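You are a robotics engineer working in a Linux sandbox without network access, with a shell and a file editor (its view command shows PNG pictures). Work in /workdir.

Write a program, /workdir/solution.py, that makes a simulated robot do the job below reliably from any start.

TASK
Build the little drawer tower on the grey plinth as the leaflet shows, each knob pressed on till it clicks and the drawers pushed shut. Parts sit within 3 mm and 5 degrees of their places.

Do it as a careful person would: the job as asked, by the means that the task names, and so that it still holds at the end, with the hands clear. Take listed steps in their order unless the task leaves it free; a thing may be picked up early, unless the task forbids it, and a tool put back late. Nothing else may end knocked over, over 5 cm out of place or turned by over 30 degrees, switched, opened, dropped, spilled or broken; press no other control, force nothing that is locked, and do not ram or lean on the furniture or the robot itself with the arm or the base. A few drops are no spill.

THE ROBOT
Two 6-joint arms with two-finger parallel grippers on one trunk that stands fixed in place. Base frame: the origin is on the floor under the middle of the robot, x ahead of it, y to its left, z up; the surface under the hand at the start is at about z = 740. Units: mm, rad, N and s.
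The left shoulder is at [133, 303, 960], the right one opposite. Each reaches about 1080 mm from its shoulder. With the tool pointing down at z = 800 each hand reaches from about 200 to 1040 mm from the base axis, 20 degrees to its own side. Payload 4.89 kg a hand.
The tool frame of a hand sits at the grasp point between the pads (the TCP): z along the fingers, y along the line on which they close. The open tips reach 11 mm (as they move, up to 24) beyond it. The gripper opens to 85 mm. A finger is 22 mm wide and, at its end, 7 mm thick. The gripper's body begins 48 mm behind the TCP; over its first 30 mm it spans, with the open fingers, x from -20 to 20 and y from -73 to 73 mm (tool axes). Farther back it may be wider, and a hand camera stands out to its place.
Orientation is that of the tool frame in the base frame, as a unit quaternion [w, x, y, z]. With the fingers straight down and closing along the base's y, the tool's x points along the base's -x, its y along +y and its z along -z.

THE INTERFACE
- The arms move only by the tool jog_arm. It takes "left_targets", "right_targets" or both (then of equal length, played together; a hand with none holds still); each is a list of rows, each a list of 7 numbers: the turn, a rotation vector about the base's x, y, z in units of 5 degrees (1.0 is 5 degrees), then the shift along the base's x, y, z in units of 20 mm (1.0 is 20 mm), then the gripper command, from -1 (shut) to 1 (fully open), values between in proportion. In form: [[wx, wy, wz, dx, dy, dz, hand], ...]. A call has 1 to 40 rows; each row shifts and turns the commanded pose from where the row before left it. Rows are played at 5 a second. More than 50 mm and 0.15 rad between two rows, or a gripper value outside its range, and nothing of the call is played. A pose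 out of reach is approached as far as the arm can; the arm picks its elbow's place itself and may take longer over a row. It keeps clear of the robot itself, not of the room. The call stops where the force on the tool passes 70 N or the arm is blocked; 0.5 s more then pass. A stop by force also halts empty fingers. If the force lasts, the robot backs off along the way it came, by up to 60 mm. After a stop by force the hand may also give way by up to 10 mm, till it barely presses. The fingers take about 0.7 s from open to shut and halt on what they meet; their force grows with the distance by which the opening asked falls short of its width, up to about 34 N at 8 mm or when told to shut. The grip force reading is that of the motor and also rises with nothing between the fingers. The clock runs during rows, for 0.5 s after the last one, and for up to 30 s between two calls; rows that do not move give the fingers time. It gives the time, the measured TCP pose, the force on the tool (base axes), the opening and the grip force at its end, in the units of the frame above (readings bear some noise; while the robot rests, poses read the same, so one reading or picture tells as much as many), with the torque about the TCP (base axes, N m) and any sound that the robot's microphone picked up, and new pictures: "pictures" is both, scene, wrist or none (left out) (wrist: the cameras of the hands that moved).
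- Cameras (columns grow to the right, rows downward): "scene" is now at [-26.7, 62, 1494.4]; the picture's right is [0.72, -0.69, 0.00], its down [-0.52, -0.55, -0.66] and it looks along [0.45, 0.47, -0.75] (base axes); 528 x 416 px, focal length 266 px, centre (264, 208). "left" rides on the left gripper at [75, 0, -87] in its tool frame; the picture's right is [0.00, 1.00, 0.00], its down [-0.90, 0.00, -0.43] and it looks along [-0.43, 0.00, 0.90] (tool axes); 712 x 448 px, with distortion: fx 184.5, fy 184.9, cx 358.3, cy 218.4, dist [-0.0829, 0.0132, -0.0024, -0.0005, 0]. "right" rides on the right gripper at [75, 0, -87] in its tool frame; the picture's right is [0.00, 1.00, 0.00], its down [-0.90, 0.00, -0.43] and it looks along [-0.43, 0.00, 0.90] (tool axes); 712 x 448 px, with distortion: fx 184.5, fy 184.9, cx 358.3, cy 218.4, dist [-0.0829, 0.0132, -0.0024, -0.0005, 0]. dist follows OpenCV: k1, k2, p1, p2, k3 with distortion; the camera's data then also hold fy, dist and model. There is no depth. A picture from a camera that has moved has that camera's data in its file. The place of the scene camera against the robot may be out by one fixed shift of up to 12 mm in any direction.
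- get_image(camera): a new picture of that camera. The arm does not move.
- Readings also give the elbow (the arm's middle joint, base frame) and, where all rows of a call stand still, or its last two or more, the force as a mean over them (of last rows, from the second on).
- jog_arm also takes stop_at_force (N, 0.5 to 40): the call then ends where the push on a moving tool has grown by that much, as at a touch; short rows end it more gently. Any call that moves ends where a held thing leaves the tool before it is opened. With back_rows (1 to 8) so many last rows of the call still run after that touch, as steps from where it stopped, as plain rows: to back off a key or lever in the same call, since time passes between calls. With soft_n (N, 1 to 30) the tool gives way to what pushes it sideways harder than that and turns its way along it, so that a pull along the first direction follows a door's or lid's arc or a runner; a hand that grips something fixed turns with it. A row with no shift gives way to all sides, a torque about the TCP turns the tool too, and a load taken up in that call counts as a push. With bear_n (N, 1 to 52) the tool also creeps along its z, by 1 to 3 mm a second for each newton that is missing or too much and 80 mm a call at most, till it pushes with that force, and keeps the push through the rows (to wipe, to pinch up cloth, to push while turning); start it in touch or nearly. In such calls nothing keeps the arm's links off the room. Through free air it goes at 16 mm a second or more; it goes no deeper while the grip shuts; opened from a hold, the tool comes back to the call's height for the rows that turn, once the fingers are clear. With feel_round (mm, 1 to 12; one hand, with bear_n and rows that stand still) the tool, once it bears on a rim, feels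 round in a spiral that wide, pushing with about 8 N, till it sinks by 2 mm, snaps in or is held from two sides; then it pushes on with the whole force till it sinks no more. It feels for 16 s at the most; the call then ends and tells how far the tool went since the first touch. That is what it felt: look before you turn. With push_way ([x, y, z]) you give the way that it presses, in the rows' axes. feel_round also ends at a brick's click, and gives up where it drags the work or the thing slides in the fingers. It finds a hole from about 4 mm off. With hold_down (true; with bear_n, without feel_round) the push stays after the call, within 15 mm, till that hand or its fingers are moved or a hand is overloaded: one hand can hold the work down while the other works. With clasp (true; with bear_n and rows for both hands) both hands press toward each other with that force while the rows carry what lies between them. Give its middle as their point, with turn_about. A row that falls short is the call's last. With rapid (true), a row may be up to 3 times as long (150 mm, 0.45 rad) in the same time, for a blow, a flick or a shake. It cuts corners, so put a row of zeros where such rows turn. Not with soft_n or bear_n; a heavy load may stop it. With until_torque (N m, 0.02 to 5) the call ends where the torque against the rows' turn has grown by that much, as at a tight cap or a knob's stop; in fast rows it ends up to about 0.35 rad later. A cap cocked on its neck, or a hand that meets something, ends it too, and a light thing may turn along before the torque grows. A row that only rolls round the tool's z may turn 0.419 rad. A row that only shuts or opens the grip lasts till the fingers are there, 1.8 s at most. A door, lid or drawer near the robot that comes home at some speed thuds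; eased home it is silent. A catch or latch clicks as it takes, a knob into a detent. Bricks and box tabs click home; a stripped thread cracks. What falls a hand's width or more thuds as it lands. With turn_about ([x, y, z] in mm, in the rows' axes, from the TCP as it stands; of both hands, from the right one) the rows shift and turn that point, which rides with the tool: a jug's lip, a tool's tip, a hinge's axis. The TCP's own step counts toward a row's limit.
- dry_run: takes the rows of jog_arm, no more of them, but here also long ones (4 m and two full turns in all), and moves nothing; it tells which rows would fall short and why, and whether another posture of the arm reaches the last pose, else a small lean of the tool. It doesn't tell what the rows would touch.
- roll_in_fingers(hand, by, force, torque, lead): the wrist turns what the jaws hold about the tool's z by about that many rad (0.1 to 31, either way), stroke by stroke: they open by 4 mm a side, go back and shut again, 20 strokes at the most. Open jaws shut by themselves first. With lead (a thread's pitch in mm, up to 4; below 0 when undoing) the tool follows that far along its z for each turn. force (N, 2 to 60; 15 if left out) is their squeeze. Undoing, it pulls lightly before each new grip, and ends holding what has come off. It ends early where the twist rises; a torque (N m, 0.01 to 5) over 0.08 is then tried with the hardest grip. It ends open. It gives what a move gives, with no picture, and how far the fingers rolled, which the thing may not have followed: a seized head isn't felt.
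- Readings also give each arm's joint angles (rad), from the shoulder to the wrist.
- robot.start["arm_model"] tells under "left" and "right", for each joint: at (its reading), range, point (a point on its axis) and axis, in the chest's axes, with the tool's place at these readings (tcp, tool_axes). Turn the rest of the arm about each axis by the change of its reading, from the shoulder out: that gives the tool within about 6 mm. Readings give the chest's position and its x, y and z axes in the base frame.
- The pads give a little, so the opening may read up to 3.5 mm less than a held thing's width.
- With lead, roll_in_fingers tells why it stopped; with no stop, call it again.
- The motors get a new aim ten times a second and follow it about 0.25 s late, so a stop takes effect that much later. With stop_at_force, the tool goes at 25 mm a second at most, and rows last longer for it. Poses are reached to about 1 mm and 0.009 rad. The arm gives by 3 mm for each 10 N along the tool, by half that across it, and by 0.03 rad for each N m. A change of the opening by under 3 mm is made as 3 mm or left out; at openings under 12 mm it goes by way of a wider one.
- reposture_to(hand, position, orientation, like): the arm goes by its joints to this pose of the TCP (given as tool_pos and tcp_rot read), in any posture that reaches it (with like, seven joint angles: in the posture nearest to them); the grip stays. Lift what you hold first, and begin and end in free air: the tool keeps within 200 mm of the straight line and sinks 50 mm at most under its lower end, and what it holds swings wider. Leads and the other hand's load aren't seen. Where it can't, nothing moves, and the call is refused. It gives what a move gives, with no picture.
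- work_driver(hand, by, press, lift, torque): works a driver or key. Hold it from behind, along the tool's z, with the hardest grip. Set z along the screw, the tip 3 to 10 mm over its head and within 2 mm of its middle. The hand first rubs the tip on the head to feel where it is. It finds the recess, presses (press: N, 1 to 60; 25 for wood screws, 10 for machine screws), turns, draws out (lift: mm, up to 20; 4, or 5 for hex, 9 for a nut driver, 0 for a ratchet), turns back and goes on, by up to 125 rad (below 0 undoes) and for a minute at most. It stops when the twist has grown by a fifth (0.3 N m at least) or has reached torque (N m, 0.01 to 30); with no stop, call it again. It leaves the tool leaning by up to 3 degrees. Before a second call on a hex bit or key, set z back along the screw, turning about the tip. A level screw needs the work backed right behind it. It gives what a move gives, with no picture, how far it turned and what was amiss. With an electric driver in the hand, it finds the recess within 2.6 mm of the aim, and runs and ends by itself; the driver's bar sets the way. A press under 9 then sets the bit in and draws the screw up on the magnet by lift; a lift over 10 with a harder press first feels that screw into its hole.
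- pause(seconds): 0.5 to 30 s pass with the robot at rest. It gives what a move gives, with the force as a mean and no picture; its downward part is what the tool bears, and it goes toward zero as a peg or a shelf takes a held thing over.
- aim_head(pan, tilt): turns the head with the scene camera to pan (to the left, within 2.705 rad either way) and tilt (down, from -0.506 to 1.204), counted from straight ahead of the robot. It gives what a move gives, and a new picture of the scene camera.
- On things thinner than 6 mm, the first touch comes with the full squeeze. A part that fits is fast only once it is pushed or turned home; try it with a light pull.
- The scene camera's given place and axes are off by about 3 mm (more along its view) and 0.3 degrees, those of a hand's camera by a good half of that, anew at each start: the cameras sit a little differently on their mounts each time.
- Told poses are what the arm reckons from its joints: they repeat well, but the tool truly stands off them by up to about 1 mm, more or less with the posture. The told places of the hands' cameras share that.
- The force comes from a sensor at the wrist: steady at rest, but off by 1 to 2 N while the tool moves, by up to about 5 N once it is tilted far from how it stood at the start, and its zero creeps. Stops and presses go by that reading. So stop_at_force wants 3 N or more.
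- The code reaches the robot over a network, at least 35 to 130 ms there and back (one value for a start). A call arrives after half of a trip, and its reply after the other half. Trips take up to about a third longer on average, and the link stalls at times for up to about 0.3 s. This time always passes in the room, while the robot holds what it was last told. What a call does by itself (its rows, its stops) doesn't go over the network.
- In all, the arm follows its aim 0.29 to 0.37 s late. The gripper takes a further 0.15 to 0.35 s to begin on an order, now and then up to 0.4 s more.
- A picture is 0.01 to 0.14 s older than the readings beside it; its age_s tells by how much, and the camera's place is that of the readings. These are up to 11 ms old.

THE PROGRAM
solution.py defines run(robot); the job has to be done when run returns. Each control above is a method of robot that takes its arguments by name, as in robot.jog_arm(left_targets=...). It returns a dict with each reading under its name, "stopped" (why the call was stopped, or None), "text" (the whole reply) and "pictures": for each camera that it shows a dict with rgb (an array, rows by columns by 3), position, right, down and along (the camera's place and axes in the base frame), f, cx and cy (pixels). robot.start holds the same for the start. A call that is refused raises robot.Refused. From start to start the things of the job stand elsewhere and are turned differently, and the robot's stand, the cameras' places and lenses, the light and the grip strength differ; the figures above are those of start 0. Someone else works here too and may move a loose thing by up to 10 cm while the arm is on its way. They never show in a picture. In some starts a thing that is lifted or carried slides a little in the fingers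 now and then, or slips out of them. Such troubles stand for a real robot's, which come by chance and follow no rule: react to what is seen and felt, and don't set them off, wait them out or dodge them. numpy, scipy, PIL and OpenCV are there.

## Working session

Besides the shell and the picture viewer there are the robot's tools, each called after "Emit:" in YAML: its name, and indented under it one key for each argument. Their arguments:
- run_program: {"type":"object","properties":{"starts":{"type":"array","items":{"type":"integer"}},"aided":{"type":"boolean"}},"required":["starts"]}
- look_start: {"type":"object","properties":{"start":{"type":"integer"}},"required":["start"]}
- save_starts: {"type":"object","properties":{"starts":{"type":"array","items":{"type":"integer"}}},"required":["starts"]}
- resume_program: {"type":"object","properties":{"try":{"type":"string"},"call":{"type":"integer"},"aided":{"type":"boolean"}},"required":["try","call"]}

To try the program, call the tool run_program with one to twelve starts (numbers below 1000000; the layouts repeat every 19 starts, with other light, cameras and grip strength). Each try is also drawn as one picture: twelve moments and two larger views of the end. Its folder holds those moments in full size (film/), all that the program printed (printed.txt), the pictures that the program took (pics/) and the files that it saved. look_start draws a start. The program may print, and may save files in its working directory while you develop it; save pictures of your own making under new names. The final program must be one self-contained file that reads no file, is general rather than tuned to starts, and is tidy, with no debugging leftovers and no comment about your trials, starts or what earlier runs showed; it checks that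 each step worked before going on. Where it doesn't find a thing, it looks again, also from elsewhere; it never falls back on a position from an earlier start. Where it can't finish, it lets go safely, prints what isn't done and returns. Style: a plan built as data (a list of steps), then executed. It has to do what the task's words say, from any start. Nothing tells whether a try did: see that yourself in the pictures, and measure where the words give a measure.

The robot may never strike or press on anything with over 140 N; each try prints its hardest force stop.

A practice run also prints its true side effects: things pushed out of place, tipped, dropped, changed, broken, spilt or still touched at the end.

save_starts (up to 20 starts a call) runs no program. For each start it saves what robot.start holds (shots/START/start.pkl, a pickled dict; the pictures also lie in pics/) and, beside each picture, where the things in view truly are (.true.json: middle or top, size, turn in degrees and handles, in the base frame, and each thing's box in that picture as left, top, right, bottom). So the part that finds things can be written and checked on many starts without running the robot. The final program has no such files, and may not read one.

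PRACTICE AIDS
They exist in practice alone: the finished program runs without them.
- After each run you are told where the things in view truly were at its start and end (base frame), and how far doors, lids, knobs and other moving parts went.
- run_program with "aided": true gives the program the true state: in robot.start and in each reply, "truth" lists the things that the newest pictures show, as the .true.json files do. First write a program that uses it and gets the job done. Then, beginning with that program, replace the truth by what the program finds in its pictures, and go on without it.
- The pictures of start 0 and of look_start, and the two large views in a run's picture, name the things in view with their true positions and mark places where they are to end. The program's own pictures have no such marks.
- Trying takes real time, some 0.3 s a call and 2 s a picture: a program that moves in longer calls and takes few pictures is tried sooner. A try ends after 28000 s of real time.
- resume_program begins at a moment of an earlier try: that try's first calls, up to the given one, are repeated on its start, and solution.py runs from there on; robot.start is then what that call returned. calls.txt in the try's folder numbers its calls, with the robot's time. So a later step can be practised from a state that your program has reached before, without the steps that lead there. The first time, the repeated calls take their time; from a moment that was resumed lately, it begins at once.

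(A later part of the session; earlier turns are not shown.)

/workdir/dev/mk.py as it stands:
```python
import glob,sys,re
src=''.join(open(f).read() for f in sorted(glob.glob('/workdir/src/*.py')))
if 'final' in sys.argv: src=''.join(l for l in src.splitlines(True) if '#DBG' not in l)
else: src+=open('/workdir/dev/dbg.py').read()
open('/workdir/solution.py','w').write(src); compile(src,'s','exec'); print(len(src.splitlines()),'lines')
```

```bash
cd /workdir; cat src/f_room.py src/h_arm.py
```

```text
# ---------------------------------------------------------------- room to move

LOWEST = np.array([-2.2, -0.55, 0.2, -1.05, 0.55, -3.0])          # joint angles that keep the arm off itself
HIGHEST = np.array([2.2, 1.5, 2.72, 4.6, 2.5, 3.0])
LEVERS = np.array([650.0, 650.0, 500.0, 300.0, 270.0, 130.0])     # about how far a joint moves the hand for each rad
LINKS = [(0, 1, 62, 3), (1, 2, 70, 2), (2, 3, 50, 7), (3, 4, 58, 3), (4, 5, 58, 3)]     # corners, radius, balls
AMPLE, SAFE = 40.0, 14.0                                          # room that counts as plenty; room kept on the way


def capsule(a, b, radius):
    length = np.linalg.norm(b - a)
    return Solid(aim(b - a + 1e-6, np.array([0.6, 0.5, 0.4]), (a + b) / 2), radius + length / 2 * Z, radius)


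def arm_solids(side, q, opening):
    T, corners = posture(side, q)
    hand = [capsule(*carry(T, np.array(ends, float)), radius) for ends, radius in (
        ([(0, 0, -HAND), (0, 0, -100)], 45), ([(0, 0, -95), LENS], 28), ([(0, -45, -65), (0, 45, -65)], 28),
        *(([(0, s * (opening / 2 + 15), -35), (0, s * (opening / 2 + 4), 12)], 18) for s in (-1, 1)))]
    return hand + [capsule(corners[i], corners[j], radius + 10) for i, j, radius, _ in LINKS]


@functools.cache
def walls_of(shape):
    """The shape as plain solids."""
    if not shape.hollow:
        return shape.solids
    outer, inner = ([s.pose[:3, 3] - s.half, s.pose[:3, 3] + s.half] for s in (shape.solids[0], shape.hollow))
    walls = [block(*[(outer[end][k], inner[end][k]) if k == axis else (outer[0][k], outer[1][k]) for k in range(3)])
             for axis in range(3) for end in (0, 1) if abs(outer[end][axis] - inner[end][axis]) > 0.5]
    return walls + shape.solids[1:]


@functools.cache
def skin(shape):
    """Points all over the box around the shape."""
    grid = np.array(list(itertools.product(*(np.linspace(-1, 1, 2 + int(h / 12)) for h in shape.half))))
    return shape.middle + shape.half * grid[np.abs(grid).max(1) > 0.99]


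class Obstacles:
    def __init__(self, solids):
        poses, half, self.rounding = (np.array(column, np.float32) for column in zip(*solids))
        self.axes, self.centres = poses[:, :3, :3], poses[:, :3, 3]
        self.span = np.einsum('mij,mj->mi', np.abs(self.axes), half)
        self.core = np.maximum(half - self.rounding[:, None], 0)

    def gaps(self, points, radii=0.0):
        """The room between each ball and the nearest obstacle, at most AMPLE."""
        flat = points.reshape(-1, 3).astype(np.float32)
        radii = np.broadcast_to(np.float32(radii), points.shape[:-1]).ravel()
        i, j = np.nonzero(flat[:, 2, None] - radii[:, None] < self.centres[:, 2] + self.span[:, 2] + AMPLE)
        for k in range(3):
            near = np.abs(flat[i, k] - self.centres[j, k]) < self.span[j, k] + radii[i] + AMPLE
            i, j = i[near], j[near]
        beyond = np.abs(np.einsum('ni,nij->nj', flat[i] - self.centres[j], self.axes[j])) - self.core[j]
        distance = np.linalg.norm(np.maximum(beyond, 0), axis=1) + np.minimum(beyond.max(1), 0)
        gaps = np.full(len(flat), AMPLE, np.float32)
        np.minimum.at(gaps, i, distance - self.rounding[j] - radii[i])
        return gaps.reshape(points.shape[:-1])


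def ease(side, q):
    """How far postures are from the joints' limits and from touching the arm itself, roughly in rad."""
    T, corners = posture(side, np.nan_to_num(q))
    hand = carry(T, np.array([(0, 0, 0), (0, 0, -100), LENS]))

    def distance(a, b):
        a, along = a[..., None, :], (b - a)[..., None, :]
        s = np.clip(np.sum((hand - a) * along, -1) / np.sum(along ** 2, -1), 0, 1)
        return np.linalg.norm(hand - a - s[..., None] * along, axis=-1)

    base = MOUNT * MIRROR[side]
    own = np.concatenate([distance(corners[..., 0, :], corners[..., 1, :]) - (220, 160, 160),
                          distance(base - 250 * Z, base + 60 * Z) - (260, 200, 200),
                          distance(corners[..., 2, :], corners[..., 3, :]) - (150, 135, 120)], -1)
    limits = np.concatenate([q - LOWEST, HIGHEST - q, 3.3 - q[..., 1:2] - q[..., 2:3], own / 100], -1)
    return np.nan_to_num(limits.min(-1), nan=-1.0)


def room(side, q, opening, obstacles):
    """The room around each ball of the fingers, and around each of the rest of the hand and the arm."""
    T, corners = posture(side, q)
    fingers, rest = hand_balls(opening)
    arm = [corners[..., i, :] * (1 - s) + corners[..., j, :] * s
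           for i, j, _, count in LINKS for s in np.arange(1, count + 1) / count]
    points = np.concatenate([carry(T, fingers[:, :3]), carry(T, rest[:, :3]), np.stack(arm, -2)], -2)
    radii = np.concatenate([fingers[:, 3], rest[:, 3] + 1, [r + 10 for *_, r, count in LINKS for _ in range(count)]])
    gaps = obstacles.gaps(points, radii)
    return gaps[..., :len(fingers)], gaps[..., len(fingers):]


def strain(side, paths, opening, obstacles):
    """A cost for each short path of tool poses: low with room and easy joints, infinite where it cannot be gone."""
    q = joints_for(side, paths)
    slack = ease(side, q).min(-1)
    good = (slack > 0) & (np.abs(np.diff(q, axis=-2)).max((-1, -2), initial=0) < 1.2)
    cost = np.full(good.shape, np.inf)
    if good.any():
        fingers, rest = (gaps.min(1) for gaps in room(side, q[good], opening, obstacles))
        tight = 0.5 * np.sum(np.exp(-np.abs(rest) / 7) - math.exp(-AMPLE / 7), 1) + 2 * np.exp(-slack[good] / 0.1)
        cost[good] = np.where((fingers.min(1) > -1) & (rest.min(1) > 0), tight, np.inf)
    return cost


def route(side, start, end, opening, obstacles, load=None):
    """Postures to pass between two postures, or None. load: points of what the hand holds, in the tool's axes."""
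    def gap(q):
        least = np.hstack(room(side, q, opening, obstacles)).min(1)
        if load is not None:
            least = np.minimum(least, obstacles.gaps(carry(posture(side, q)[0], load)).min(-1))
        return least

    def length(a, b):
        return np.linalg.norm((a - b) * LEVERS, axis=-1)

    ends = np.array([start, end])
    gaps, slack = gap(ends), min(ease(side, ends).min(), 0.02) - 0.02

    def free(q):
        needed = np.minimum(np.min(gaps - 1.5 + 0.08 * length(q[:, None], ends), 1), SAFE)
        return (gap(q) >= needed) & (ease(side, q) >= slack)

    def passable(a, b):
        return free(np.linspace(a, b, 3 + int(length(a, b) / 22))).all()

    if passable(start, end):
        return [start, end]
    rng = np.random.default_rng(0)
    for count, spread in ((80, 60.0), (300, 160.0)):
        share = np.clip(rng.uniform(-0.4, 1.4, (count, 1)), 0, 1)
        q = start + share * (end - start) + rng.normal(size=(count, 6)) * spread * rng.random((count, 1)) / LEVERS
        q = joints_for(side, shift(rng.uniform(0, 150 + spread, (count, 1)) * Z) @ posture(side, q)[0])
        q = q[np.isfinite(q).all(1)]
        nodes = np.vstack([ends, q[free(q)]])
        lengths, known = length(nodes[:, None], nodes) + 80, set()
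        for _ in range(count * 3):
            before = dijkstra(lengths, indices=1, return_predecessors=True)[1]
            path = [0]
            while path[-1] not in (1, -9999):
                path.append(before[path[-1]])
            if path[-1] != 1:
                break
            for i, j in set(zip(path, path[1:])) - known:
                if not passable(nodes[i], nodes[j]):
                    lengths[i, j] = lengths[j, i] = np.inf
                    break
                known.add((i, j))
            else:
                return list(nodes[path])
    return None


# ---------------------------------------------------------------- moving an arm

class Setback(Exception):
    """A step did not go as it should; it may be tried again."""


class Arm:
    """One arm with its gripper and camera. `target` is the pose last asked for, `pose` the measured one."""

    def __init__(self, robot, side):
        self.robot, self.side = robot, side
        self.part = self.grip = None                  # what the hand holds, and the tool's pose in that part's axes
        self.note(robot.start)
        self.target, self.opening, self.slip = self.pose, self.width, np.eye(4)
        picture = robot.start['pictures'].get(side) or robot.get_image(camera=side)['pictures'][side]
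        self.lens = inverse(self.pose) @ camera_pose(picture)
        view = View(picture, self.pose, self.width)
        fingers = fit(view.pads, self.pose, [view], 2.5, 0.1, axes=self.pose[:3, :3])
        if fingers.support > 0.5:
            self.slip = inverse(fingers.pose) @ self.pose

    def note(self, reply):
        w, x, y, z = reply[f'{self.side}_tcp_rot']
        self.pose = pose(Rotation.from_quat([x, y, z, w]).as_matrix(), reply[f'{self.side}_tool_pos'])
        self.width = reply[f'{self.side}_gripper_width']
        self.force = np.array(reply[f'{self.side}_contact_force'])
        self.text = reply.get('text', '')

    @property
    def joints(self):
        q = joints_for(self.side, self.target)
        return q if np.isfinite(q).all() else joints_for(self.side, shift(-3 * unit(self.target[:3, 3])) @ self.target)

    @property
    def held(self):
        """The pose of the part in the hand."""
        return self.pose @ inverse(self.grip)

    def solids(self):
        solids = arm_solids(self.side, self.joints, self.width)
        return solids + (moved(walls_of(kind_of(self.part).shape), self.held) if self.part else [])

    def play(self, poses, **options):
        """Goes through the poses, one in each row. Returns whether the arm went all the way."""
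        poses = np.concatenate([self.target[None], poses])
        turns, shifts = twist(poses[:-1], poses[1:])
        rows = np.column_stack([np.degrees(turns) / 5, shifts / 20, np.full(len(turns), 2 * self.opening / 85 - 1)])
        rows[:, 6] = np.clip(rows[:, 6], -1, 1)
        for part in np.array_split(rows, math.ceil(len(rows) / 40)):
            reply = self.robot.jog_arm(**{f'{self.side}_targets': part.tolist()}, **options)
            self.note(reply)
            if reply['stopped']:
                self.target = self.pose
                return False
        self.target = poses[-1]
        return True

    def rest(self, rows, **options):
        return self.play(np.array([self.target] * rows), **options)

    def shut_to(self, opening):
        self.opening = opening
        self.rest(5)

    def arrived(self, went):
        mm, degrees = apart(self.pose, self.target)
        if not went or mm > 5 or degrees > 2:
            self.target = self.pose
            raise Setback(f'the {self.side} hand did not arrive')

    def straight(self, *goals, step=25.0):
        legs = [between(a, b, step, 5.0)[1:] for a, b in zip([self.target, *goals], goals)]
        self.arrived(self.play(np.concatenate([pose for leg in legs for pose in (leg, leg[-1:])])))

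    def feel(self, goal, newtons, step=4.0):
        """Goes straight toward the goal until it is there or meets this much force. Returns the way left."""
        self.play(between(self.target, goal, step)[1:], stop_at_force=newtons)
        return apart(self.pose, goal)[0]

    def follow(self, postures):
        legs = []
        for a, b in zip(postures, postures[1:]):
            fine = posture(self.side, np.linspace(a, b, 41))[0]
            mm, degrees = apart(fine[:-1], fine[1:])
            leg = posture(self.side, np.linspace(a, b, 2 + int(40 * max(mm.max() / 40, degrees.max() / 7.5))))[0]
            legs += [leg[1:], leg[-1:], leg[-1:]]
        self.arrived(self.play(np.concatenate(legs)))

    def look(self):
        """Takes a picture, and from it measures how the part in the hand lies in the fingers."""
        picture = self.robot.get_image(camera=self.side)['pictures'][self.side]
        log('   settle', show(inverse(self.pose) @ camera_pose(picture) @ inverse(self.lens))) if sum(apart(self.pose, camera_pose(picture) @ inverse(self.lens))) > 0.4 else 0  #DBG
        self.pose = camera_pose(picture) @ inverse(self.lens)
        view = View(picture, self.pose, self.width, self.slip)
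        if self.part:
            shape, axes = kind_of(self.part).shape, self.pose[:3, :3]
            fits = [fit(shape, self.held, [view], (mm, 0.6, mm), (0.7, degrees, 0.7), axes=axes)
                    for mm, degrees in ((1.5, 1.5), (5, 6))]
            best = fits[fits[1].support > fits[0].support + 0.04]
            log('   in hand', self.part, [round(f.support, 2) for f in fits], round(best.seen), 'change', show(inverse(self.held) @ best.pose), 'w', self.width)  #DBG
            self.grip = inverse(best.pose) @ self.pose
            view.load = [(shape, best.pose)]
        return view
```

```bash
cd /workdir; cat src/g_plan.py
```

```text
# ---------------------------------------------------------------- grips and strokes

Grips = namedtuple('Grips', 'poses costs opening width')       # tool poses in a part's axes
Way = namedtuple('Way', 'cost side grips grip origin goal')    # with the part's pose as it is taken and as it is left
Step = namedtuple('Step', 'action part level')

SIDES, OTHER = ('left', 'right'), {'left': 'right', 'right': 'left'}
BACK, LIFT = shift([-70 * Z, -35 * Z, 0 * Z]), shift(70 * Z)
PAD, PINCH, STRADDLE = 11.0, 24.0, 36.0               # half a finger's width; openings around a wall and a knob
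SHUT, PROUD = -55.7, 57.0                             # y of a shut drawer's front; how far it stands out when let go
TILTS = (0, 15, -15, 30, -30, 40, -40, 50, -50, 58, -58)


def clear_grips(shape, poses, costs, opening, width):
    balls = np.vstack(hand_balls(opening))
    gaps = Obstacles(walls_of(shape)).gaps(carry(np.array(poses)[:, None] @ BACK, balls[:, :3]), balls[:, 3])
    clear = gaps.min((1, 2)) > -0.5
    return Grips(np.array(poses)[clear], np.array(costs)[clear], opening, width)


def reaching(rim, down, along, tilt, flip, depth, width=0.0):
    """The tool with its fingertips this deep beyond a point on a rim, tilted along the rim."""
    cos, sin, _ = heading(tilt)
    return aim(along * sin + down * cos, flip * along, rim + (depth - PAD * abs(sin)) * down) @ shift(-fingertip(width) * Z)


def rim_grips(shape, offsets, depths, tilts=TILTS, walls=slice(4)):
    """Pinches on the walls of an open box."""
    poses, costs = [], []
    for wall in (w for w in walls_of(shape)[walls] if w.half[2] > 2):
        along = Y if wall.half[0] < 2 else X
        for offset, depth, tilt, flip in itertools.product(offsets, depths, tilts, (-1, 1)):
            poses.append(reaching(wall.pose[:3, 3] + offset * along + wall.half[2] * Z, -Z, along, tilt, flip, depth))
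            costs.append(0.3 * (tilt / 45) ** 2 + 0.3 * (offset / 35) ** 2 + (depths[0] - depth) / 25)
    return clear_grips(shape, poses, costs, PINCH, 2 * walls_of(shape)[0].half[0])


def corner_grips():
    """Grips across a drawer's height at its front corners."""
    choices = list(itertools.product((-39, 39), TILTS[:7], (-1, 1)))
    poses = [reaching(np.array([x, 0, DRAWER_HEIGHT / 2]), Y, X, tilt, flip, 24, DRAWER_HEIGHT) for x, tilt, flip in choices]
    return clear_grips(DRAWER, poses, [0.4 * (tilt / 45) ** 2 for _, tilt, _ in choices], 58.0, DRAWER_HEIGHT)


def pointings(choices, opening, width):
    """The tool at an angle to the z axis, the foremost corner of its fingertips at a place: (angle, place, cost)."""
    poses, costs = [], []
    for (angle, place, cost), flip in itertools.product(choices, (1, -1)):
        T = turn(Y, -angle) @ aim(-Z, flip * X)
        poses.append(shift(place - carry(T, np.array([[-flip * PAD * (angle > 0), 0, fingertip(width)]]))[0]) @ T)
        costs.append(cost + 1.0 * (flip < 0 < width))
    return Grips(np.array(poses), np.array(costs), opening, width)


GRIPS = {                                             # those with which a part can be built in
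    FRAME: rim_grips(FRAME, (0, -25, 25), (24,)),
    TOP: rim_grips(TOP, (0, -30, 30), (11.5,)),
    DRAWER: rim_grips(DRAWER, (-11,), (25, 18), (30, 38, 45), slice(2)),
    KNOB: pointings([(45, (0, 0, 2.5), 0), (30, (-2.7, 0, 2.5), 0.3), (60, (2.7, 0, 2.5), 0.3), (60, (-2, 0, 2.5), 1)],
                    STRADDLE, 21.0),
}
SPARE_GRIPS = {DRAWER: [corner_grips(), rim_grips(DRAWER, (0, -20, 20), (24,))]}
PUSHES = pointings([(45, (0, 0, 0), 0), (30, (0, 0, 0), 0.1), (55, (0, 0, 0), 0.1)], STRADDLE, STRADDLE)
HOLDS = pointings([(angle, (-x, 0, 13), (angle / 55) ** 2 + x / 50) for angle in (0, 20, 40, 55) for x in (0, 20)], 0, 0)
STROKES = {                                           # a part's way to its seat, in the seat's axes
    FRAME: shift([30 * Z, 0 * Z]),
    TOP: shift([30 * Z, 0 * Z]),
    DRAWER: shift([(0, -DRAWER_LENGTH - 22, 1.3), (0, -90, 1.3), (0, -PROUD, 1.3)]),
    KNOB: shift([30 * Z, 0 * Z]),
}


def seat(shape, level):
    """Where a part belongs, in the tower's axes."""
    floor = PLINTH_HEIGHT + STOREY * level
    if shape is KNOB:
        return aim(-Y, -Z, (0, SHUT, floor + FLOOR + DRAWER_HEIGHT / 2))
    return shift((0, SHUT, floor + FLOOR) if shape is DRAWER else (0, 0, floor))


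def alike(name, T):
    """All the poses that are the same as T for this thing."""
    return T @ turn(Z, np.arange(0, 360, kind_of(name).period or 22.5))


def fitting(side, frames, stroke, grips, obstacles, after=np.eye(4)):
    """The cost of each grip in each of the frames, along the stroke and back out."""
    tools = frames[:, None, None] @ stroke @ grips.poses[:, None]
    return strain(side, np.concatenate([after @ tools, tools[:, :, -1:] @ BACK[::-1]], 2), grips.opening, obstacles)


def some(grips, which):
    return grips._replace(poses=grips.poses[which], costs=grips.costs[which])


# ---------------------------------------------------------------- what is known of the desk

TRAYS = ['frame tray', 'drawer tray']


class World:
    """The poses of the loose things, and the tower with the parts that are built into it."""

    def __init__(self):
        self.loose, self.built, self.tower, self.parked = {}, {}, np.eye(4), {}
        self.bounds = [block((-600, 2000), (-1500, 1800), (0, DESK_HEIGHT)), rod(-60, 0, (700, 1650), 130)]

    def copy(self):
        other = World()
        other.__dict__.update(self.__dict__, loose=dict(self.loose), built=dict(self.built))
        return other

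    def things(self, without=()):
        poses = {**self.loose, **{name: self.tower @ T for name, T in self.built.items()}}
        return [(kind_of(name).shape, T) for name, T in poses.items() if name not in without]

    def solids(self, without=()):
        solids = [s for shape, T in self.things(without) for s in moved(walls_of(shape), T)]
        if 'leaflet' in self.loose:
            board = LEAFLET.solids[0]
            solids += moved([board._replace(half=board.half + 6), block((-215, 215), (50, 105), (0, 265))],
                            self.loose['leaflet'])
        return solids + self.bounds

    def obstacles(self, side, without=(), other=None):
        """What one arm must keep clear of; other: the other arm as solids, if it is not parked."""
        return Obstacles(self.solids(without) + (other or arm_solids(OTHER[side], self.parked[OTHER[side]], FULL_OPENING)))

    def footprint(self, names):
        return np.vstack([carry(self.loose[name], kind_of(name).shape.corners) for name in names])

    def fence(self):
        """Bounds the room a little beyond the outermost things on the sides away from the robot; picks parking places."""
        trays, spread = self.footprint(TRAYS), self.footprint(TRAYS + ['leaflet'])
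        for quarter in range(4):
            T = turn(Z, bearing(self.loose['frame tray'][:3, 0]) + 90 * quarter)
            edge, bases = (spread @ T[:3, 0]).max(), max(MOUNT * MIRROR[side] @ T[:3, 0] for side in SIDES)
            wall = max((trays @ T[:3, 0]).max() + 190, edge + 20, bases + 340)
            if edge > bases:
                self.bounds = self.bounds + moved([block((edge + 15, 3000), (-3000, 3000), (0, DESK_HEIGHT + 115)),
                                                   block((wall, 3000), (-3000, 3000), (0, 3000))], T)
        for side in SIDES:
            out = heading(np.arange(70, -30, -10)) * MIRROR[side]
            T = aim(-Z + 0 * out, -out, MOUNT * MIRROR[side] + 400 * out + 180 * Z)
            costs = strain(side, T[:, None], FULL_OPENING, Obstacles(self.solids())) + 0.02 * np.arange(len(T))
            self.parked[side] = joints_for(side, T[costs.argmin()])

    def floor_under(self, points):
        """The height of the desk or tray under each point."""
        heights = np.full(points.shape[:-1], DESK_HEIGHT)
        for name in set(TRAYS) & set(self.loose):
            local = carry(inverse(self.loose[name]), points)
            heights[np.all(np.abs(local[..., :2]) < kind_of(name).shape.half[:2], -1)] += TRAY_FLOOR
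        return heights

    def free_for(self, name, poses, gap):
        """At which of the poses a part stands on the desk between the known things, this far from them."""
        points = carry(poses, skin(kind_of(name).shape))
        within = Delaunay(self.footprint(TRAYS + ['leaflet'])[:, :2]).find_simplex(points[..., :2]) >= 0
        points[..., 2] = np.maximum(points[..., 2], points[..., 2].min(-1, keepdims=True) + gap + 1)
        return within.all(-1) & (Obstacles(self.solids([name])).gaps(points).min(-1) > gap)

    def build(self, name, level):
        self.loose.pop(name, None)
        self.built[name] = seat(kind_of(name).shape, level)

    def picks(self, name, side, grips):
        """For each grip, the cost of taking up a loose part with it, and the pose of the part to go by."""
        origins = alike(name, self.loose[name])
        costs = fitting(side, origins, np.eye(4)[None], grips, self.obstacles(side, [name]), LIFT)
        return costs.min(0) + grips.costs, origins[costs.argmin(0)]

    def placings(self, name, side, grips, goals, stroke):
        """The grips with which a part can go along the stroke to one of the goals, with their costs and goals."""
        gaps = Obstacles(self.solids([name, *self.built])).gaps(carry(goals[:, None] @ stroke, skin(kind_of(name).shape)))
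        costs = np.full((len(goals), len(grips.poses)), np.inf)
        clear = gaps.min((1, 2)) > -2
        if clear.any() and costs.size:
            costs[clear] = fitting(side, goals[clear], stroke, grips, self.obstacles(side, [name]))
        good = np.isfinite(costs.min(0))
        return some(grips._replace(costs=grips.costs + costs.min(0)), good), goals[costs.argmin(0)[good]]

    def ways(self, name, goals, stroke, choice=None):
        """Ways to bring a loose part along the stroke to one of the goals, best first; choice: (side, grips) pairs."""
        ways = []
        for side, grips in choice or [(side, GRIPS[kind_of(name).shape]) for side in SIDES]:
            grips, ends = self.placings(name, side, grips, goals, stroke)
            if len(ends):
                costs, origins = self.picks(name, side, grips)
                ways += [Way(cost, side, grips, *rest) for cost, *rest in zip(costs, grips.poses, origins, ends)]
        return sorted((way for way in ways if way.cost < np.inf), key=lambda way: way.cost)

    def homing(self, step, site):
        """The goals and the stroke of a step. The first frame, once seated, slides the plinth to the site."""
        shape = kind_of(step.part).shape
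        if shape is FRAME and step.level == 0:
            ends = alike('plinth', self.tower)
            slide = between(ends[apart(ends, site)[1].argmin()], site, 20, 12)
            goal, clear = slide[0] @ seat(FRAME, 0), self.free_for('plinth', slide[1:], 2.0).all()
            return goal[None], np.vstack([STROKES[FRAME], inverse(goal) @ slide[:len(slide) * clear] @ seat(FRAME, 0)])
        goals = alike(step.part, self.tower @ seat(shape, step.level))
        return goals[goals[:, 2, 0] < -0.3] if shape is KNOB else goals, STROKES[shape]

    def nudge(self, side, frame, distance, grips, without=(), other=None):
        """The best way for an empty hand to come along the frame's z: its cost, and the tool's last pose in the frame."""
        rolls = turn(Z, np.arange(0, 360, 22.5))
        costs = grips.costs + fitting(side, frame @ rolls, shift([distance * Z, 0 * Z]), grips,
                                      self.obstacles(side, without, other))
        roll, grip = np.unravel_index(costs.argmin(), costs.shape)
        return costs[roll, grip], rolls[roll] @ grips.poses[grip]

    def push(self, side, step):
        return self.nudge(side, self.tower @ seat(KNOB, step.level), PROUD + 15, PUSHES,
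                          [step.part, *(n for n in self.built if kind_of(n).shape is KNOB)])

    def hold(self, side, tool):
        """How the other hand best holds the tower down while this one presses a knob on, ending at this pose."""
        q = joints_for(side, shift(np.outer([0, -60], self.tower[:3, 1])) @ tool)
        presser = [s for each in q if np.isfinite(each).all() for s in arm_solids(side, each, STRADDLE)]
        return self.nudge(OTHER[side], self.tower @ seat(TOP, 3), 30, HOLDS, other=presser)

    def with_hold(self, ways):
        """The best of the ways to press a knob on, counting the hold that goes with each."""
        best = [way for side in SIDES for way in [w for w in ways if w.side == side][:2]]
        best = [way._replace(cost=way.cost + self.hold(way.side, way.goal @ way.grip)[0]) for way in best]
        return sorted((way for way in best if way.cost < np.inf), key=lambda way: way.cost)

    def stopover(self, name, goals, stroke):
        """A way to set a part down elsewhere, so that it can be taken from there along the stroke; or None."""
        sort, now = kind_of(name), centre_of(kind_of(name).shape, self.loose[name])
        spots = now * (1, 1, 0) + np.array(list(itertools.product(*[np.arange(-480, 481, 40)] * 2, [0])))
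        spots[:, 2] = self.floor_under(spots)
        spots = spots[Obstacles(self.solids([name])).gaps(spots + 25 * Z) > 15]
        poses = (shift(spots)[:, None] @ turn(Z, np.arange(0, 360, 20.0)) @ sort.rests[0]).reshape(-1, 4, 4)
        lane = block((-110, 110), (-330, 0), (0, 200))
        crowded = self.copy()
        crowded.bounds = self.bounds + moved([lane], self.tower)
        poses = poses[crowded.free_for(name, poses, 12.0)]
        costs = np.full(len(poses), np.inf)
        for side in SIDES:
            grips, _ = self.placings(name, side, GRIPS[sort.shape], goals, stroke)
            grips = some(grips, np.argsort(grips.costs)[:6])
            if len(grips.poses) and len(poses):
                onward = fitting(side, poses, np.eye(4)[None], grips, self.obstacles(side, [name]), LIFT) + grips.costs
                costs = np.minimum(costs, onward.min(1))
        costs += np.linalg.norm(poses[:, :3, 3] - now, axis=1) / 400
        choice = [(side, grips) for grips in [GRIPS[sort.shape]] + SPARE_GRIPS.get(sort.shape, []) for side in SIDES]
        choice = [(side, some(grips, np.isfinite(self.picks(name, side, grips)[0]))) for side, grips in choice]
        ways = []
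        for k in np.argsort(costs)[:min(np.isfinite(costs).sum(), 200)]:
            stroke = inverse(poses[k]) @ shift([40 * Z, 0 * Z]) @ poses[k]
            found = self.ways(name, alike(name, poses[k]), stroke, choice)
            ways += [way._replace(cost=way.cost + costs[k]) for way in found[:1]]
            if len(ways) == 10:
                break
        return min(ways, key=lambda way: way.cost, default=None)


# ---------------------------------------------------------------- the plan

FRAMES, KNOBS = ([f'{name} {n}' for n in (1, 2, 3)] for name in ('frame', 'knob'))
DRAWERS = ['pink drawer', 'teal drawer', 'purple drawer']     # from the bottom up, as the leaflet shows them


def make_plan(world):
    """The job as a list of steps in the leaflet's order. Of like parts, one that is in no other's way goes last."""
    def in_turn(names):
        def cost(order):
            rest, total = world.copy(), 0
            for name in order:
                total += min(5, *(rest.picks(name, side, GRIPS[kind_of(name).shape])[0].min() for side in SIDES))
                del rest.loose[name]
            return total
        return min(itertools.permutations(names), key=cost)

    plan = [Step('stack', name, level) for level, name in enumerate([*in_turn(FRAMES), 'top'])]
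    plan += [Step(action, name, DRAWERS.index(name)) for name in in_turn(DRAWERS) for action in ('slide in', 'push shut')]
    return plan + [Step('press on', name, level) for level, name in enumerate(KNOBS)]


def choose_site(world, plan):
    """The pose for the tower at which all steps go best, as near as may be to where the plinth lies."""
    stages, stage = [], world.copy()
    for step in plan:
        grips, choice, base = GRIPS[kind_of(step.part).shape], [], np.inf
        for side in SIDES if step.part in stage.loose else ():
            costs = stage.picks(step.part, side, grips)[0]
            choice.append((side, some(grips, np.argsort(costs)[:min(np.isfinite(costs).sum(), 24)])))
            base = min(base, costs.min())
        stages.append((step, stage.copy(), choice, base))
        stage.build(step.part, step.level)

    def cost_of(site, step, stage, choice, base):
        stage, grips = stage.copy(), GRIPS[kind_of(step.part).shape]
        stage.tower = stage.tower if step is plan[0] else site
        if step.action == 'push shut':
            return min(stage.push(side, step)[0] for side in SIDES)
        goals, stroke = stage.homing(step, site)
        if step is plan[0] and len(stroke) == len(STROKES[FRAME]):
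            return np.inf
        if base == np.inf:
            return min(stage.placings(step.part, side, grips, goals, stroke)[0].costs.min(initial=np.inf) for side in SIDES)
        ways = stage.ways(step.part, goals, stroke, choice)
        ways = stage.with_hold(ways) if step.action == 'press on' else ways
        return ways[0].cost - base if ways else np.inf

    offsets = np.array(list(itertools.product(*[np.arange(-240, 241, 40)] * 2, [0])))
    sites = (shift(offsets)[:, None] @ world.tower @ turn(Z, np.arange(0, 360, 12.0))).reshape(-1, 4, 4)
    mm, degrees = apart(sites, world.tower)
    degrees = np.minimum(degrees, 180 - degrees)
    moving = mm / 100 + degrees / 60 + 0.3 * (mm + degrees > 1) + 1.5 * ((mm > 45) | (degrees > 27))
    free = world.free_for('plinth', sites, 5.0) | (moving < 0.01)
    best, least = world.tower, np.inf
    for site, total in sorted(zip(sites[free], moving[free]), key=lambda pair: pair[1]):
        costs = []
        for entry in stages:
            if total + sum(costs) >= least or sum(costs) == np.inf:
                stages.insert(0, stages.pop(int(np.argmax(costs or [0]))))
                break
            costs.append(cost_of(site, *entry))
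        if len(costs) == len(stages) and total + sum(costs) < least:
            best, least = site, total + sum(costs)
    DBG.update(sites=free.sum(), least=least, parts=[(e[0].part, round(float(cost_of(best, *e)), 1)) for e in stages])  #DBG
    return best
FAILS, DBG = {}, {}  #DBG
```

```bash
cd /workdir; cat src/i_build.py
```

```text
# ---------------------------------------------------------------- doing the job

SURVEY = [('left', (450, 600), 10), ('left', (720, 330), 15), ('left', (620, 120), 15),
          ('right', (560, -250), 10), ('right', (680, 20), 15)]   # side, place of the hand, its tilt outward
OVERHEAD = 1100.0                                     # a height for the hand that is above all things
AHEAD = np.array([720.0, 320.0, DESK_HEIGHT])         # the middle of what the arms can reach


class Builder:
    """Carries the steps out, and keeps the world up to date with what the cameras show."""

    def __init__(self, robot):
        self.arms = {side: Arm(robot, side) for side in SIDES}
        self.world, self.site = World(), np.eye(4)
        self.holder = None                            # the arm that holds the tower down
        self.unseen = [block((420, 2000), (-1500, 1800), (0, OVERHEAD - 70))]    # room that is not known to be free

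    # ---- getting about

    def obstacles(self, arm, without=()):
        return Obstacles(self.world.solids(without) + self.arms[OTHER[arm.side]].solids() + self.unseen)

    def travel(self, arm, goal, opening=None):
        load = carry(inverse(arm.grip), skin(kind_of(arm.part).shape)) if arm.part else None
        if opening is not None and opening < arm.opening - 1:
            arm.shut_to(opening)
        end = joints_for(arm.side, goal)
        widest = max(arm.width, opening or 0)
        path = np.isfinite(end).all() and route(arm.side, arm.joints, end, widest, self.obstacles(arm), load)
        if not path:
            raise Setback(f'no free way for the {arm.side} hand')
        if opening is not None and opening > arm.opening + 1:
            arm.opening = opening
        arm.follow(path)

    def park(self, side):
        arm, goal = self.arms[side], posture(side, self.world.parked[side])[0]
        if apart(arm.target, goal)[0] > 5:
            self.travel(arm, goal)

    def use(self, side):
        self.park(OTHER[side])
        return self.arms[side]

    # ---- looking

    def glance(self, point, distance, earlier, sides=SIDES):
        """A picture of the point from above, from another place than the earlier ones."""
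        tilts, azimuths, rolls = np.meshgrid((0, 17, 34), np.arange(0, 360, 45), np.arange(0, 360, 45))
        rays = heading(azimuths.ravel()) * heading(tilts.ravel())[:, 1:2] - Z * heading(tilts.ravel())[:, :1]
        eyes = point - distance * rays
        tools = aim(rays, heading(rolls.ravel()), eyes) @ turn(Y, 8) @ shift(-LENS)
        alike_ = sum(3 * np.exp(-np.sum((eyes - view.eye) ** 2, 1) / (0.55 * distance) ** 2) for view in earlier)
        offers = []
        for side in sides:
            arm, parked = self.arms[side], arm_solids(OTHER[side], self.world.parked[OTHER[side]], FULL_OPENING)
            obstacles = Obstacles(self.world.solids() + self.unseen + parked)
            costs = strain(side, tools[:, None], arm.width, obstacles) + alike_ + tilts.ravel() / 60
            costs += np.linalg.norm(np.nan_to_num(joints_for(side, tools) - arm.joints) * LEVERS, axis=1) / 900
            if arm.part:
                load = carry(tools @ inverse(arm.grip), skin(kind_of(arm.part).shape))
                costs[obstacles.gaps(load).min(1) < SAFE] = np.inf
            offers.append((costs.min(), arm, tools[costs.argmin()]))
        cost, arm, tool = min(offers, key=first)
        if cost == np.inf:
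            return []
        self.travel(self.use(arm.side), tool)
        return [arm.look()]

    def find(self, names, views, centre, radius, distance, looks=2, fallen=False):
        """Finds loose things around a centre, looking again from other places while some are missing."""
        near, middle = [], np.append(centre[:2], DESK_HEIGHT + 30)
        for attempt in range(4):
            for k in range(looks if attempt == 0 else 2):
                aside = heading(137 * (2 * attempt + k)) * radius * 0.2 * attempt
                near += self.glance(middle + aside, distance, near)
            found = recognise(names, views + near, centre, radius * (1 + attempt / 3), self.world.things(names), fallen)
            if len(found) == len(names):
                self.world.loose.update(found)
                return near
        raise Setback('did not find: ' + ', '.join(name for name in names if name not in found))

    def survey(self):
        """Looks over the whole desk from high up, then closer at the parts."""
        world, views = self.world, []
        for arm in self.arms.values():
            arm.straight(shift((OVERHEAD - arm.target[2, 3]) * Z) @ arm.target)
            world.parked[arm.side] = joints_for(arm.side, aim(-Z, -X, (450, 480, OVERHEAD) * MIRROR[arm.side]))
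        for side, place, tilt in SURVEY:
            out = unit((np.append(place, 0) - MOUNT * MIRROR[side]) * (1, 1, 0))
            self.travel(self.use(side), aim(-Z, -out, (*place, OVERHEAD)) @ turn(Y, -tilt))
            views.append(self.arms[side].look())

        def middle(names):
            return np.mean([centre_of(kind_of(name).shape, world.loose[name]) for name in names], 0)

        views += self.find(DRAWERS, views, AHEAD - 150 * Y, 480, 450, 0)
        views += self.find(['drawer tray'], views, middle(DRAWERS), 160, 450, 0)
        views += self.find(['frame tray'], views, AHEAD + 200 * Y, 480, 450, 0)
        views += self.find(['plinth'], views, middle(TRAYS), 200, 450, 0)
        views += self.find(['leaflet'], views, middle(['plinth']), 520, 450, 0)
        world.fence()
        self.unseen = [block((230, 2000), (-1500, 1800), (0, DESK_HEIGHT + 135))]
        views += self.find(DRAWERS + KNOBS, views, middle(['drawer tray']), 270, 290, 3)
        views += self.find(['plinth'], views, middle(['plinth']), 60, 240, 1)
        views += self.find(FRAMES + ['top'], views, middle(['frame tray']), 220, 270, 3)
        self.unseen = []
        world.tower = self.settled('plinth', world.loose.pop('plinth'))
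        world.built['plinth'] = np.eye(4)

    def settled(self, name, T):
        """The pose put level on the desk or tray, if it is nearly so."""
        shape = kind_of(name).shape
        up = np.round(T[2, :3]) @ T[:3, :3].T
        level = pose(Rotation.from_rotvec(np.cross(up, Z)).as_matrix(), centre_of(shape, T))
        level = level @ shift(-centre_of(shape, T)) @ T
        corners = carry(level, shape.corners)
        floors = self.world.floor_under(corners)
        sink = floors[0] - corners[:, 2].min()
        return shift(sink * Z) @ level if up[2] > 0.998 and np.ptp(floors) == 0 and abs(sink) < 3.5 else T

    def sharpen(self, name, view):
        """Measures a loose part in a near view. Returns whether it is still there."""
        sort, T = kind_of(name), self.world.loose[name]
        others = neighbours(sort.shape, T, self.world.things([name]))
        found = fit(sort.shape, T, [view], (3, 3, 1.5), (1.5, 1.5, 2.5), others)
        level = self.settled(name, found.pose)
        if level is not found.pose:
            found = fit(sort.shape, level, [view], (1, 1, 0.4), (0.2, 0.2, 1), others)
        log('   sharpen', name, round(found.support, 2), round(found.seen), level is not found.pose, 'change', show(inverse(T) @ found.pose), true_error(name, found.pose))  #DBG
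        if found.support < 0.45:
            return False
        self.world.loose[name] = found.pose
        return True

    def measure_tower(self, views, mm=2.5, degrees=1.5):
        world = self.world
        shape = Stack([(kind_of(name).shape, T) for name, T in world.built.items()])
        others = neighbours(shape, world.tower, world.things(world.built))
        found = fit(shape, world.tower, views, (mm, mm, 0.8), (0.2, 0.2, degrees), others)
        log('   tower', round(found.support, 2), round(found.seen), 'change', show(inverse(world.tower) @ found.pose), found.spread.round(2), true_error('plinth', found.pose))  #DBG
        if found.support < 0.35:
            raise Setback('the tower is not where it was')
        world.tower = aim(Z, found.pose[:3, 0], found.pose[:3, 3])
        return found.pose

    def vantage(self, arm, goals, points):
        """Goes to that one of the tool poses from which the points show best, and takes a picture."""
        obstacles, shape = self.obstacles(arm), kind_of(arm.part).shape
        costs = strain(arm.side, goals[:, None], arm.width, obstacles) / 10
        costs[obstacles.gaps(carry(goals @ inverse(arm.grip), skin(shape))).min(1) < 8] = np.inf
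        for k in np.flatnonzero(np.isfinite(costs)):
            spots = carry(arm.view.tool @ inverse(goals[k]), points)
            nearness = 150 / np.linalg.norm(spots - arm.view.eye, axis=1)
            costs[k] -= np.mean(arm.view.in_sight(spots, []) * nearness)
        if costs.min() == np.inf:
            raise Setback('no place to look from')
        self.travel(arm, goals[costs.argmin()])
        return arm.look()

    # ---- taking and leaving parts

    def take(self, name, way):
        arm, world = self.use(way.side), self.world
        log('  take', name, way.side, round(way.cost, 2), 'grip', show(way.grip))  #DBG
        self.travel(arm, way.origin @ way.grip @ BACK[0], way.grips.opening)
        before = world.loose[name]
        if not self.sharpen(name, arm.look()):
            self.find([name], [], before[:3, 3], 170, 280)
            raise Setback(f'the {name} had been moved')
        goal = world.loose[name] @ inverse(before) @ way.origin @ way.grip
        arm.straight(goal @ BACK[0], goal @ BACK[1])
        if arm.feel(goal, 4.0, 5.0) > 3:
            arm.straight(arm.target @ BACK[0])
            raise Setback(f'the fingers met something on their way to the {name}')
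        arm.shut_to(0.0)
        log('   width', arm.width, 'at', show(inverse(goal) @ arm.pose))  #DBG
        if not max(way.grips.width - 4, 0.5) < arm.width < way.grips.width + 3:
            arm.shut_to(way.grips.opening)
            arm.straight(arm.target @ BACK[0])
            raise Setback(f'the fingers did not close on the {name}')
        arm.part, arm.grip, arm.wide = name, way.grip, way.grips.opening
        del world.loose[name]
        arm.straight(LIFT @ arm.target)
        arm.view = arm.look()
        return arm

    def leave(self, arm):
        """Opens the fingers and draws them back."""
        arm.shut_to(arm.wide)
        arm.part = None
        arm.straight(arm.target @ BACK[0], step=15.0)

    def set_down(self, arm, goal):
        name = arm.part
        self.travel(arm, shift(40 * Z) @ goal @ arm.grip)
        arm.look()
        arm.straight(shift(10 * Z) @ goal @ arm.grip)
        arm.feel(shift(-4 * Z) @ goal @ arm.grip, 3.0, 2.0)
        self.world.loose[name] = self.settled(name, arm.held)
        self.leave(arm)

    def fetch(self, step):
        """Takes up the step's part so that it can be built in, by way of a stopover if need be."""
        def ways():
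            found = self.world.ways(step.part, *self.world.homing(step, self.site))
            return self.world.with_hold(found) if step.action == 'press on' else found

        if not ways():
            way = self.world.stopover(step.part, *self.world.homing(step, self.site))
            if not way:
                raise Setback(f'no way to bring the {step.part} to the tower')
            self.set_down(self.take(step.part, way), way.goal)
        for way in ways()[:1]:
            return self.take(step.part, way), inverse(self.world.tower) @ way.goal
        raise Setback(f'no way to bring the {step.part} to the tower')

    # ---- the steps

    def stack(self, step):
        world = self.world
        arm, place = self.fetch(step)
        rim = carry(world.tower @ place, skin(PLINTH)[skin(PLINTH)[:, 2] == 0])
        asides = np.array([r * heading(a) + h * Z for r in (60, 100, 140) for a in range(0, 360, 30) for h in (30, 70)])
        self.measure_tower([self.vantage(arm, shift(asides) @ world.tower @ place @ arm.grip, rim)])
        goal = world.tower @ place
        self.travel(arm, shift(22 * Z) @ goal @ arm.grip)
        arm.look()
        arm.straight(shift(12 * Z) @ goal @ arm.grip)
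        log('   hover', show(inverse(goal) @ arm.held))  #DBG
        arm.feel(shift(-4 * Z) @ goal @ arm.grip, 5.0, 2.0)
        log('   seated', show(inverse(goal) @ arm.held), arm.force)  #DBG
        if arm.held[2, 3] - goal[2, 3] > 2.5:
            raise Setback(f'the {step.part} did not drop onto its pegs')
        world.build(step.part, step.level)
        if step.level == 0:
            world.tower = goal @ inverse(seat(FRAME, 0))
            if sum(apart(world.tower, self.site)) > 6:
                slide = shift((0, 0, world.tower[2, 3] - self.site[2, 3])) @ between(world.tower, self.site, 6, 2)[-1]
                arm.arrived(arm.play(between(world.tower, slide, 6, 2)[1:] @ inverse(world.tower) @ arm.target))
                world.tower = slide
        self.leave(arm)
        view = arm.look()
        self.measure_tower([view])
        self.check(step.part, view, (1, 1, 2.5), (2, 2, 1))

    def check(self, name, view, mm, degrees):
        world = self.world
        T = world.tower @ world.built[name]
        found = fit(kind_of(name).shape, T, [view], mm, degrees, world.things([name]), world.tower[:3, :3])
        log('   check', name, round(found.support, 2), round(found.seen), show(inverse(T) @ found.pose))  #DBG
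        return found

    def slide_in(self, step):
        world = self.world
        arm, place = self.fetch(step)
        face = carry(world.tower @ place, np.array(list(itertools.product((-56, -30, 0, 30, 56), (0,), (-3, 20, 43)))))
        asides = np.array([(x, y - DRAWER_LENGTH - 22, z) for x in (-25, 0, 25) for y in (0, -20) for z in (5, 25, 45)])
        self.measure_tower([self.vantage(arm, world.tower @ place @ shift(asides) @ arm.grip, face)])
        ready = shift((0, -DRAWER_LENGTH - 12, 1.3))
        arm.straight(world.tower @ place @ STROKES[DRAWER][0] @ arm.grip, world.tower @ place @ ready @ arm.grip)
        goal = self.measure_tower([arm.look()], 1.0, 0.5) @ place
        arm.straight(goal @ shift(5 * Y) @ ready @ arm.grip)
        log('   ready', show(inverse(goal) @ arm.held))  #DBG
        left = arm.feel(goal @ STROKES[DRAWER][-1] @ arm.grip, 4.0)
        log('   in', round(left, 1), show(inverse(goal) @ arm.held), arm.force)  #DBG
        if left > 5:
            raise Setback(f'the {step.part} stuck')
        world.built[step.part] = place @ shift(-PROUD * Y)
        self.leave(arm)
        view = arm.look()
        self.measure_tower([view])
        self.check(step.part, view, (1, 3, 2), (3, 1, 1))

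    def push_shut(self, step):
        world = self.world
        offers = [(*world.push(side, step), side) for side in SIDES]
        cost, tool, side = min(offers, key=lambda offer: offer[0] + (offer[2] != self.last))
        arm, frame = self.use(side), seat(KNOB, step.level)
        self.travel(arm, world.tower @ frame @ shift((PROUD + 15) * Z) @ tool, STRADDLE)
        left = arm.feel(world.tower @ frame @ shift(-0.5 * Z) @ tool, 7.0)
        log('   pushed', round(left, 1), arm.force)  #DBG
        world.build(step.part, step.level)
        arm.straight(world.tower @ frame @ shift(50 * Z) @ tool)
        view = arm.look()
        self.measure_tower([view])
        self.check(step.part, view, (0.7, 3, 1), (0.5, 0.5, 0.5))

    def press_on(self, step):
        world = self.world
        arm, place = self.fetch(step)
        holder = self.arms[OTHER[arm.side]]
        self.travel(arm, world.tower @ place @ shift(45 * Z) @ arm.grip)
        self.measure_tower([arm.look()])
        cost, tool = world.hold(arm.side, world.tower @ place @ arm.grip)
        spot = world.tower @ seat(TOP, 3)
        self.travel(holder, spot @ shift(30 * Z) @ tool, 0.0)
        holder.feel(spot @ shift(-5 * Z) @ tool, 5.0)
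        holder.rest(5, bear_n=35, hold_down=True, push_way=[0, 0, -1])
        log('   hold', round(cost, 2), show(inverse(spot @ tool) @ holder.pose), holder.force)  #DBG
        arm.straight(world.tower @ place @ shift(25 * Z) @ arm.grip)
        goal = self.measure_tower([arm.look()], 1.5, 0.7) @ place
        arm.straight(goal @ shift(12 * Z) @ arm.grip)
        log('   ready', show(inverse(goal) @ arm.held))  #DBG
        arm.feel(goal @ shift(-8 * Z) @ arm.grip, 18.0, 1.5)
        log('   pressed', show(inverse(goal) @ arm.held), arm.force)  #DBG
        clicked = 'snap' in arm.text or 'click' in arm.text
        if not clicked:
            raise Setback(f'the {step.part} did not click')
        world.build(step.part, step.level)
        arm.straight(goal @ arm.grip)
        self.leave(arm)
        holder.target = holder.pose
        holder.play(between(holder.target, shift(45 * Z) @ holder.target, 10)[1:])
        holder.target = holder.pose
        view = arm.look()
        self.measure_tower([view])
        self.check(step.part, view, 1.5, 1)


def run(robot):
    builder = Builder(robot)
    builder.survey()
    for name, T in builder.world.loose.items(): log('  ', name, true_error(name, T))  #DBG
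    plan = make_plan(builder.world)
    builder.site = choose_site(builder.world, plan)
    log('site', show(inverse(builder.world.tower) @ builder.site), DBG)  #DBG
    for step in plan:
        log('STEP', *step)  #DBG
        builder.last = min(SIDES, key=lambda side: builder.arms[side].pose[2, 3])
        getattr(builder, step.action.replace(' ', '_'))(step)
    for side in SIDES:
        builder.park(side)
```

```bash
cd /workdir; sed -i 's/best = fits\[fits\[1\].support > fits\[0\].support + 0.04\]/best = fits[int(fits[1].support > fits[0].support + 0.04)]/' src/h_arm.py; python dev/mk.py
```

```text
1645 lines
```

Emit:
run_program:
  starts: [10]
  aided: true

```text
start 10: the program crashed; ended at 327 s after 133 calls; force stops 0; side effects: tw pink is still touched; picture: runs/017_start10/film.png
truly, at the start (base frame, mm): grey plinth middle [799.0, 64.0, 748.0], turned -126.0 degrees; tower frame middle [851.0, 265.0, 770.0], turned -135.0 degrees; little pink drawer middle [665.0, -72.0, 803.0], turned -144.0 degrees; tower frame middle [958.0, 372.0, 770.0], turned -135.0 degrees; little teal drawer middle [715.0, -141.0, 803.0], turned -144.0 degrees; tower frame middle [958.0, 157.0, 770.0], turned -135.0 degrees; little purple drawer middle [616.0, -3.0, 803.0], turned -144.0 degrees; tower top middle [1066.0, 265.0, 757.0], turned -135.0 degrees; drawer knob middle [539.0, -76.0, 752.0], turned 36.0 degrees; drawer knob middle [513.0, -213.0, 748.0], turned 33.0 degrees; drawer knob middle [610.0, -144.0, 752.0], turned 118.0 degrees; drawer tray middle [633.0, -95.0, 745.0], turned -144.0 degrees; frame tray middle [958.0, 265.0, 745.0], turned -135.0 degrees
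truly, at the end (base frame, mm): grey plinth middle [802.0, 62.0, 748.0], turned -126.0 degrees; tower frame middle [802.0, 62.0, 776.0], turned -126.0 degrees; little pink drawer middle [703.0, 132.0, 774.0], turned -126.0 degrees; tower frame middle [802.0, 62.0, 868.0], turned -126.0 degrees; little teal drawer middle [799.0, 64.0, 819.0], turned -126.0 degrees; tower frame middle [802.0, 62.0, 822.0], turned -126.0 degrees; little purple drawer middle [616.0, -3.0, 803.0], turned -144.0 degrees; tower top middle [802.0, 62.0, 901.0], turned -126.0 degrees; drawer knob middle [539.0, -76.0, 752.0], turned 36.0 degrees; drawer knob middle [513.0, -213.0, 748.0], turned 33.0 degrees; drawer knob middle [610.0, -144.0, 752.0], turned 118.0 degrees; frame tray middle [958.0, 265.0, 745.0], turned -135.0 degrees; drawer tray middle [633.0, -95.0, 745.0], turned -144.0 degrees
8)] 51 change (-0.4 -0.1 -0.1|-0.1 0.1 -0.1) w 2.9
   tower 0.58 18 change (-0.6 -0.8 0.3|-0.1 0.0 -0.2) [0.6  0.34 0.31] [true off [0.7 0.5 0.5] yaw 0.3]
   ready (-0.3 -119.6 0.0|-0.0 -0.2 -0.2)
   in 1.8 (0.6 -58.4 0.4|-0.0 -0.2 -0.2) [ 1.7  0.2 -1.9]
   settle (-0.4 -0.6 -0.0|-0.0 -0.0 0.1)
   tower 0.53 159 change (0.2 0.9 -0.8|0.1 0.1 0.7) [0.19 0.12 0.12] [true off [ 1.4 -0.2 -0.3] yaw 1.0]
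   check teal drawer 0.71 53 (-0.2 -1.1 -3.0|2.5 0.5 -0.5)
STEP push shut teal drawer 1
   pushed 2.6 [ 0.1  1.8 -0.1]
   settle (-0.4 -0.3 -0.7|-0.1 -0.1 0.0)
   tower 0.74 75 change (1.0 -0.1 1.0|0.1 0.0 -0.6) [0.33 0.24 0.18] [true off [ 0.7 -1.   0.7] yaw -0.5]
   check teal drawer 0.85 14 (0.1 -3.7 0.3|-0.1 -0.0 0.0)
STEP slide in pink drawer 0
  take pink drawer right 0.84 grip (-46.9 30.1 41.7|-105.4 105.4 36.3)
   settle (-0.6 -0.5 -0.1|-0.1 -0.0 0.1)
   sharpen pink drawer 0.56 70 True change (1.3 1.7 -0.6|0.6 -0.2 -0.1) [true off [-0.4 -0.4  0.6] yaw -0.6]
   width 2.9 at (0.0 -1.7 1.3|0.1 0.1 -0.1)
   settle (-0.5 -0.5 -0.2|0.0 -0.0 0.0)
   in hand pink drawer [np.float64(0.7), np.float64(0.7)] 51 change (-0.1 -1.6 0.9|-0.3 -0.1 -0.2) w 2.9
   settle (-0.2 -0.2 -0.3|-0.1 -0.1 0.1)
   in hand pink drawer [np.float64(0.53), np.float64(0.53)] 51 change (-0.1 0.0 0.3|-0.2 0.3 -0.3) w 2.9
   tower 0.81 24 change (-0.0 -0.9 -0.1|-0.0 0.0 -0.5) [1.21 0.61 0.57] [true off [-0.  -0.4  0.6] yaw -1.1]
   settle (-0.2 -0.4 -0.2|-0.0 -0.0 0.1)
   in hand pink drawer [np.float64(0.54), np.float64(0.54)] 55 change (0.7 0.5 -0.5|0.7 0.6 0.8) w 2.9
   tower 0.62 11 change (0.2 -0.0 -0.0|0.0 0.0 0.1) [0.53 0.89 0.38] [true off [-0.2 -0.6  0.6] yaw -1.0]
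   ready (1.5 -120.7 0.4|-0.0 0.2 0.3)
      #133 stopped in row 4 (right hand): the force on the tool changed by as much as was asked; the  | 
   in 58.1 (1.5 -114.8 0.2|-0.0 0.2 0.3) [ 2.3 -0.2 -2.2]
calls 133 cpu 69
Traceback (most recent call last):
  File "solution.py", line 1644, in run
    try: _run(r)
         ~~~~^^^
  File "solution.py", line 1607, in run
    getattr(builder, step.action.replace(' ', '_'))(step)
    ~~~~~~~~~~~~~~~~~~~~~~~~~~~~~~~~~~~~~~~~~~~~~~~^^^^^^
  File "solution.py", line 1544, in slide_in
    raise Setback(f'the {step.part} stuck')
<run_path>.Setback: the pink drawer stuck
```

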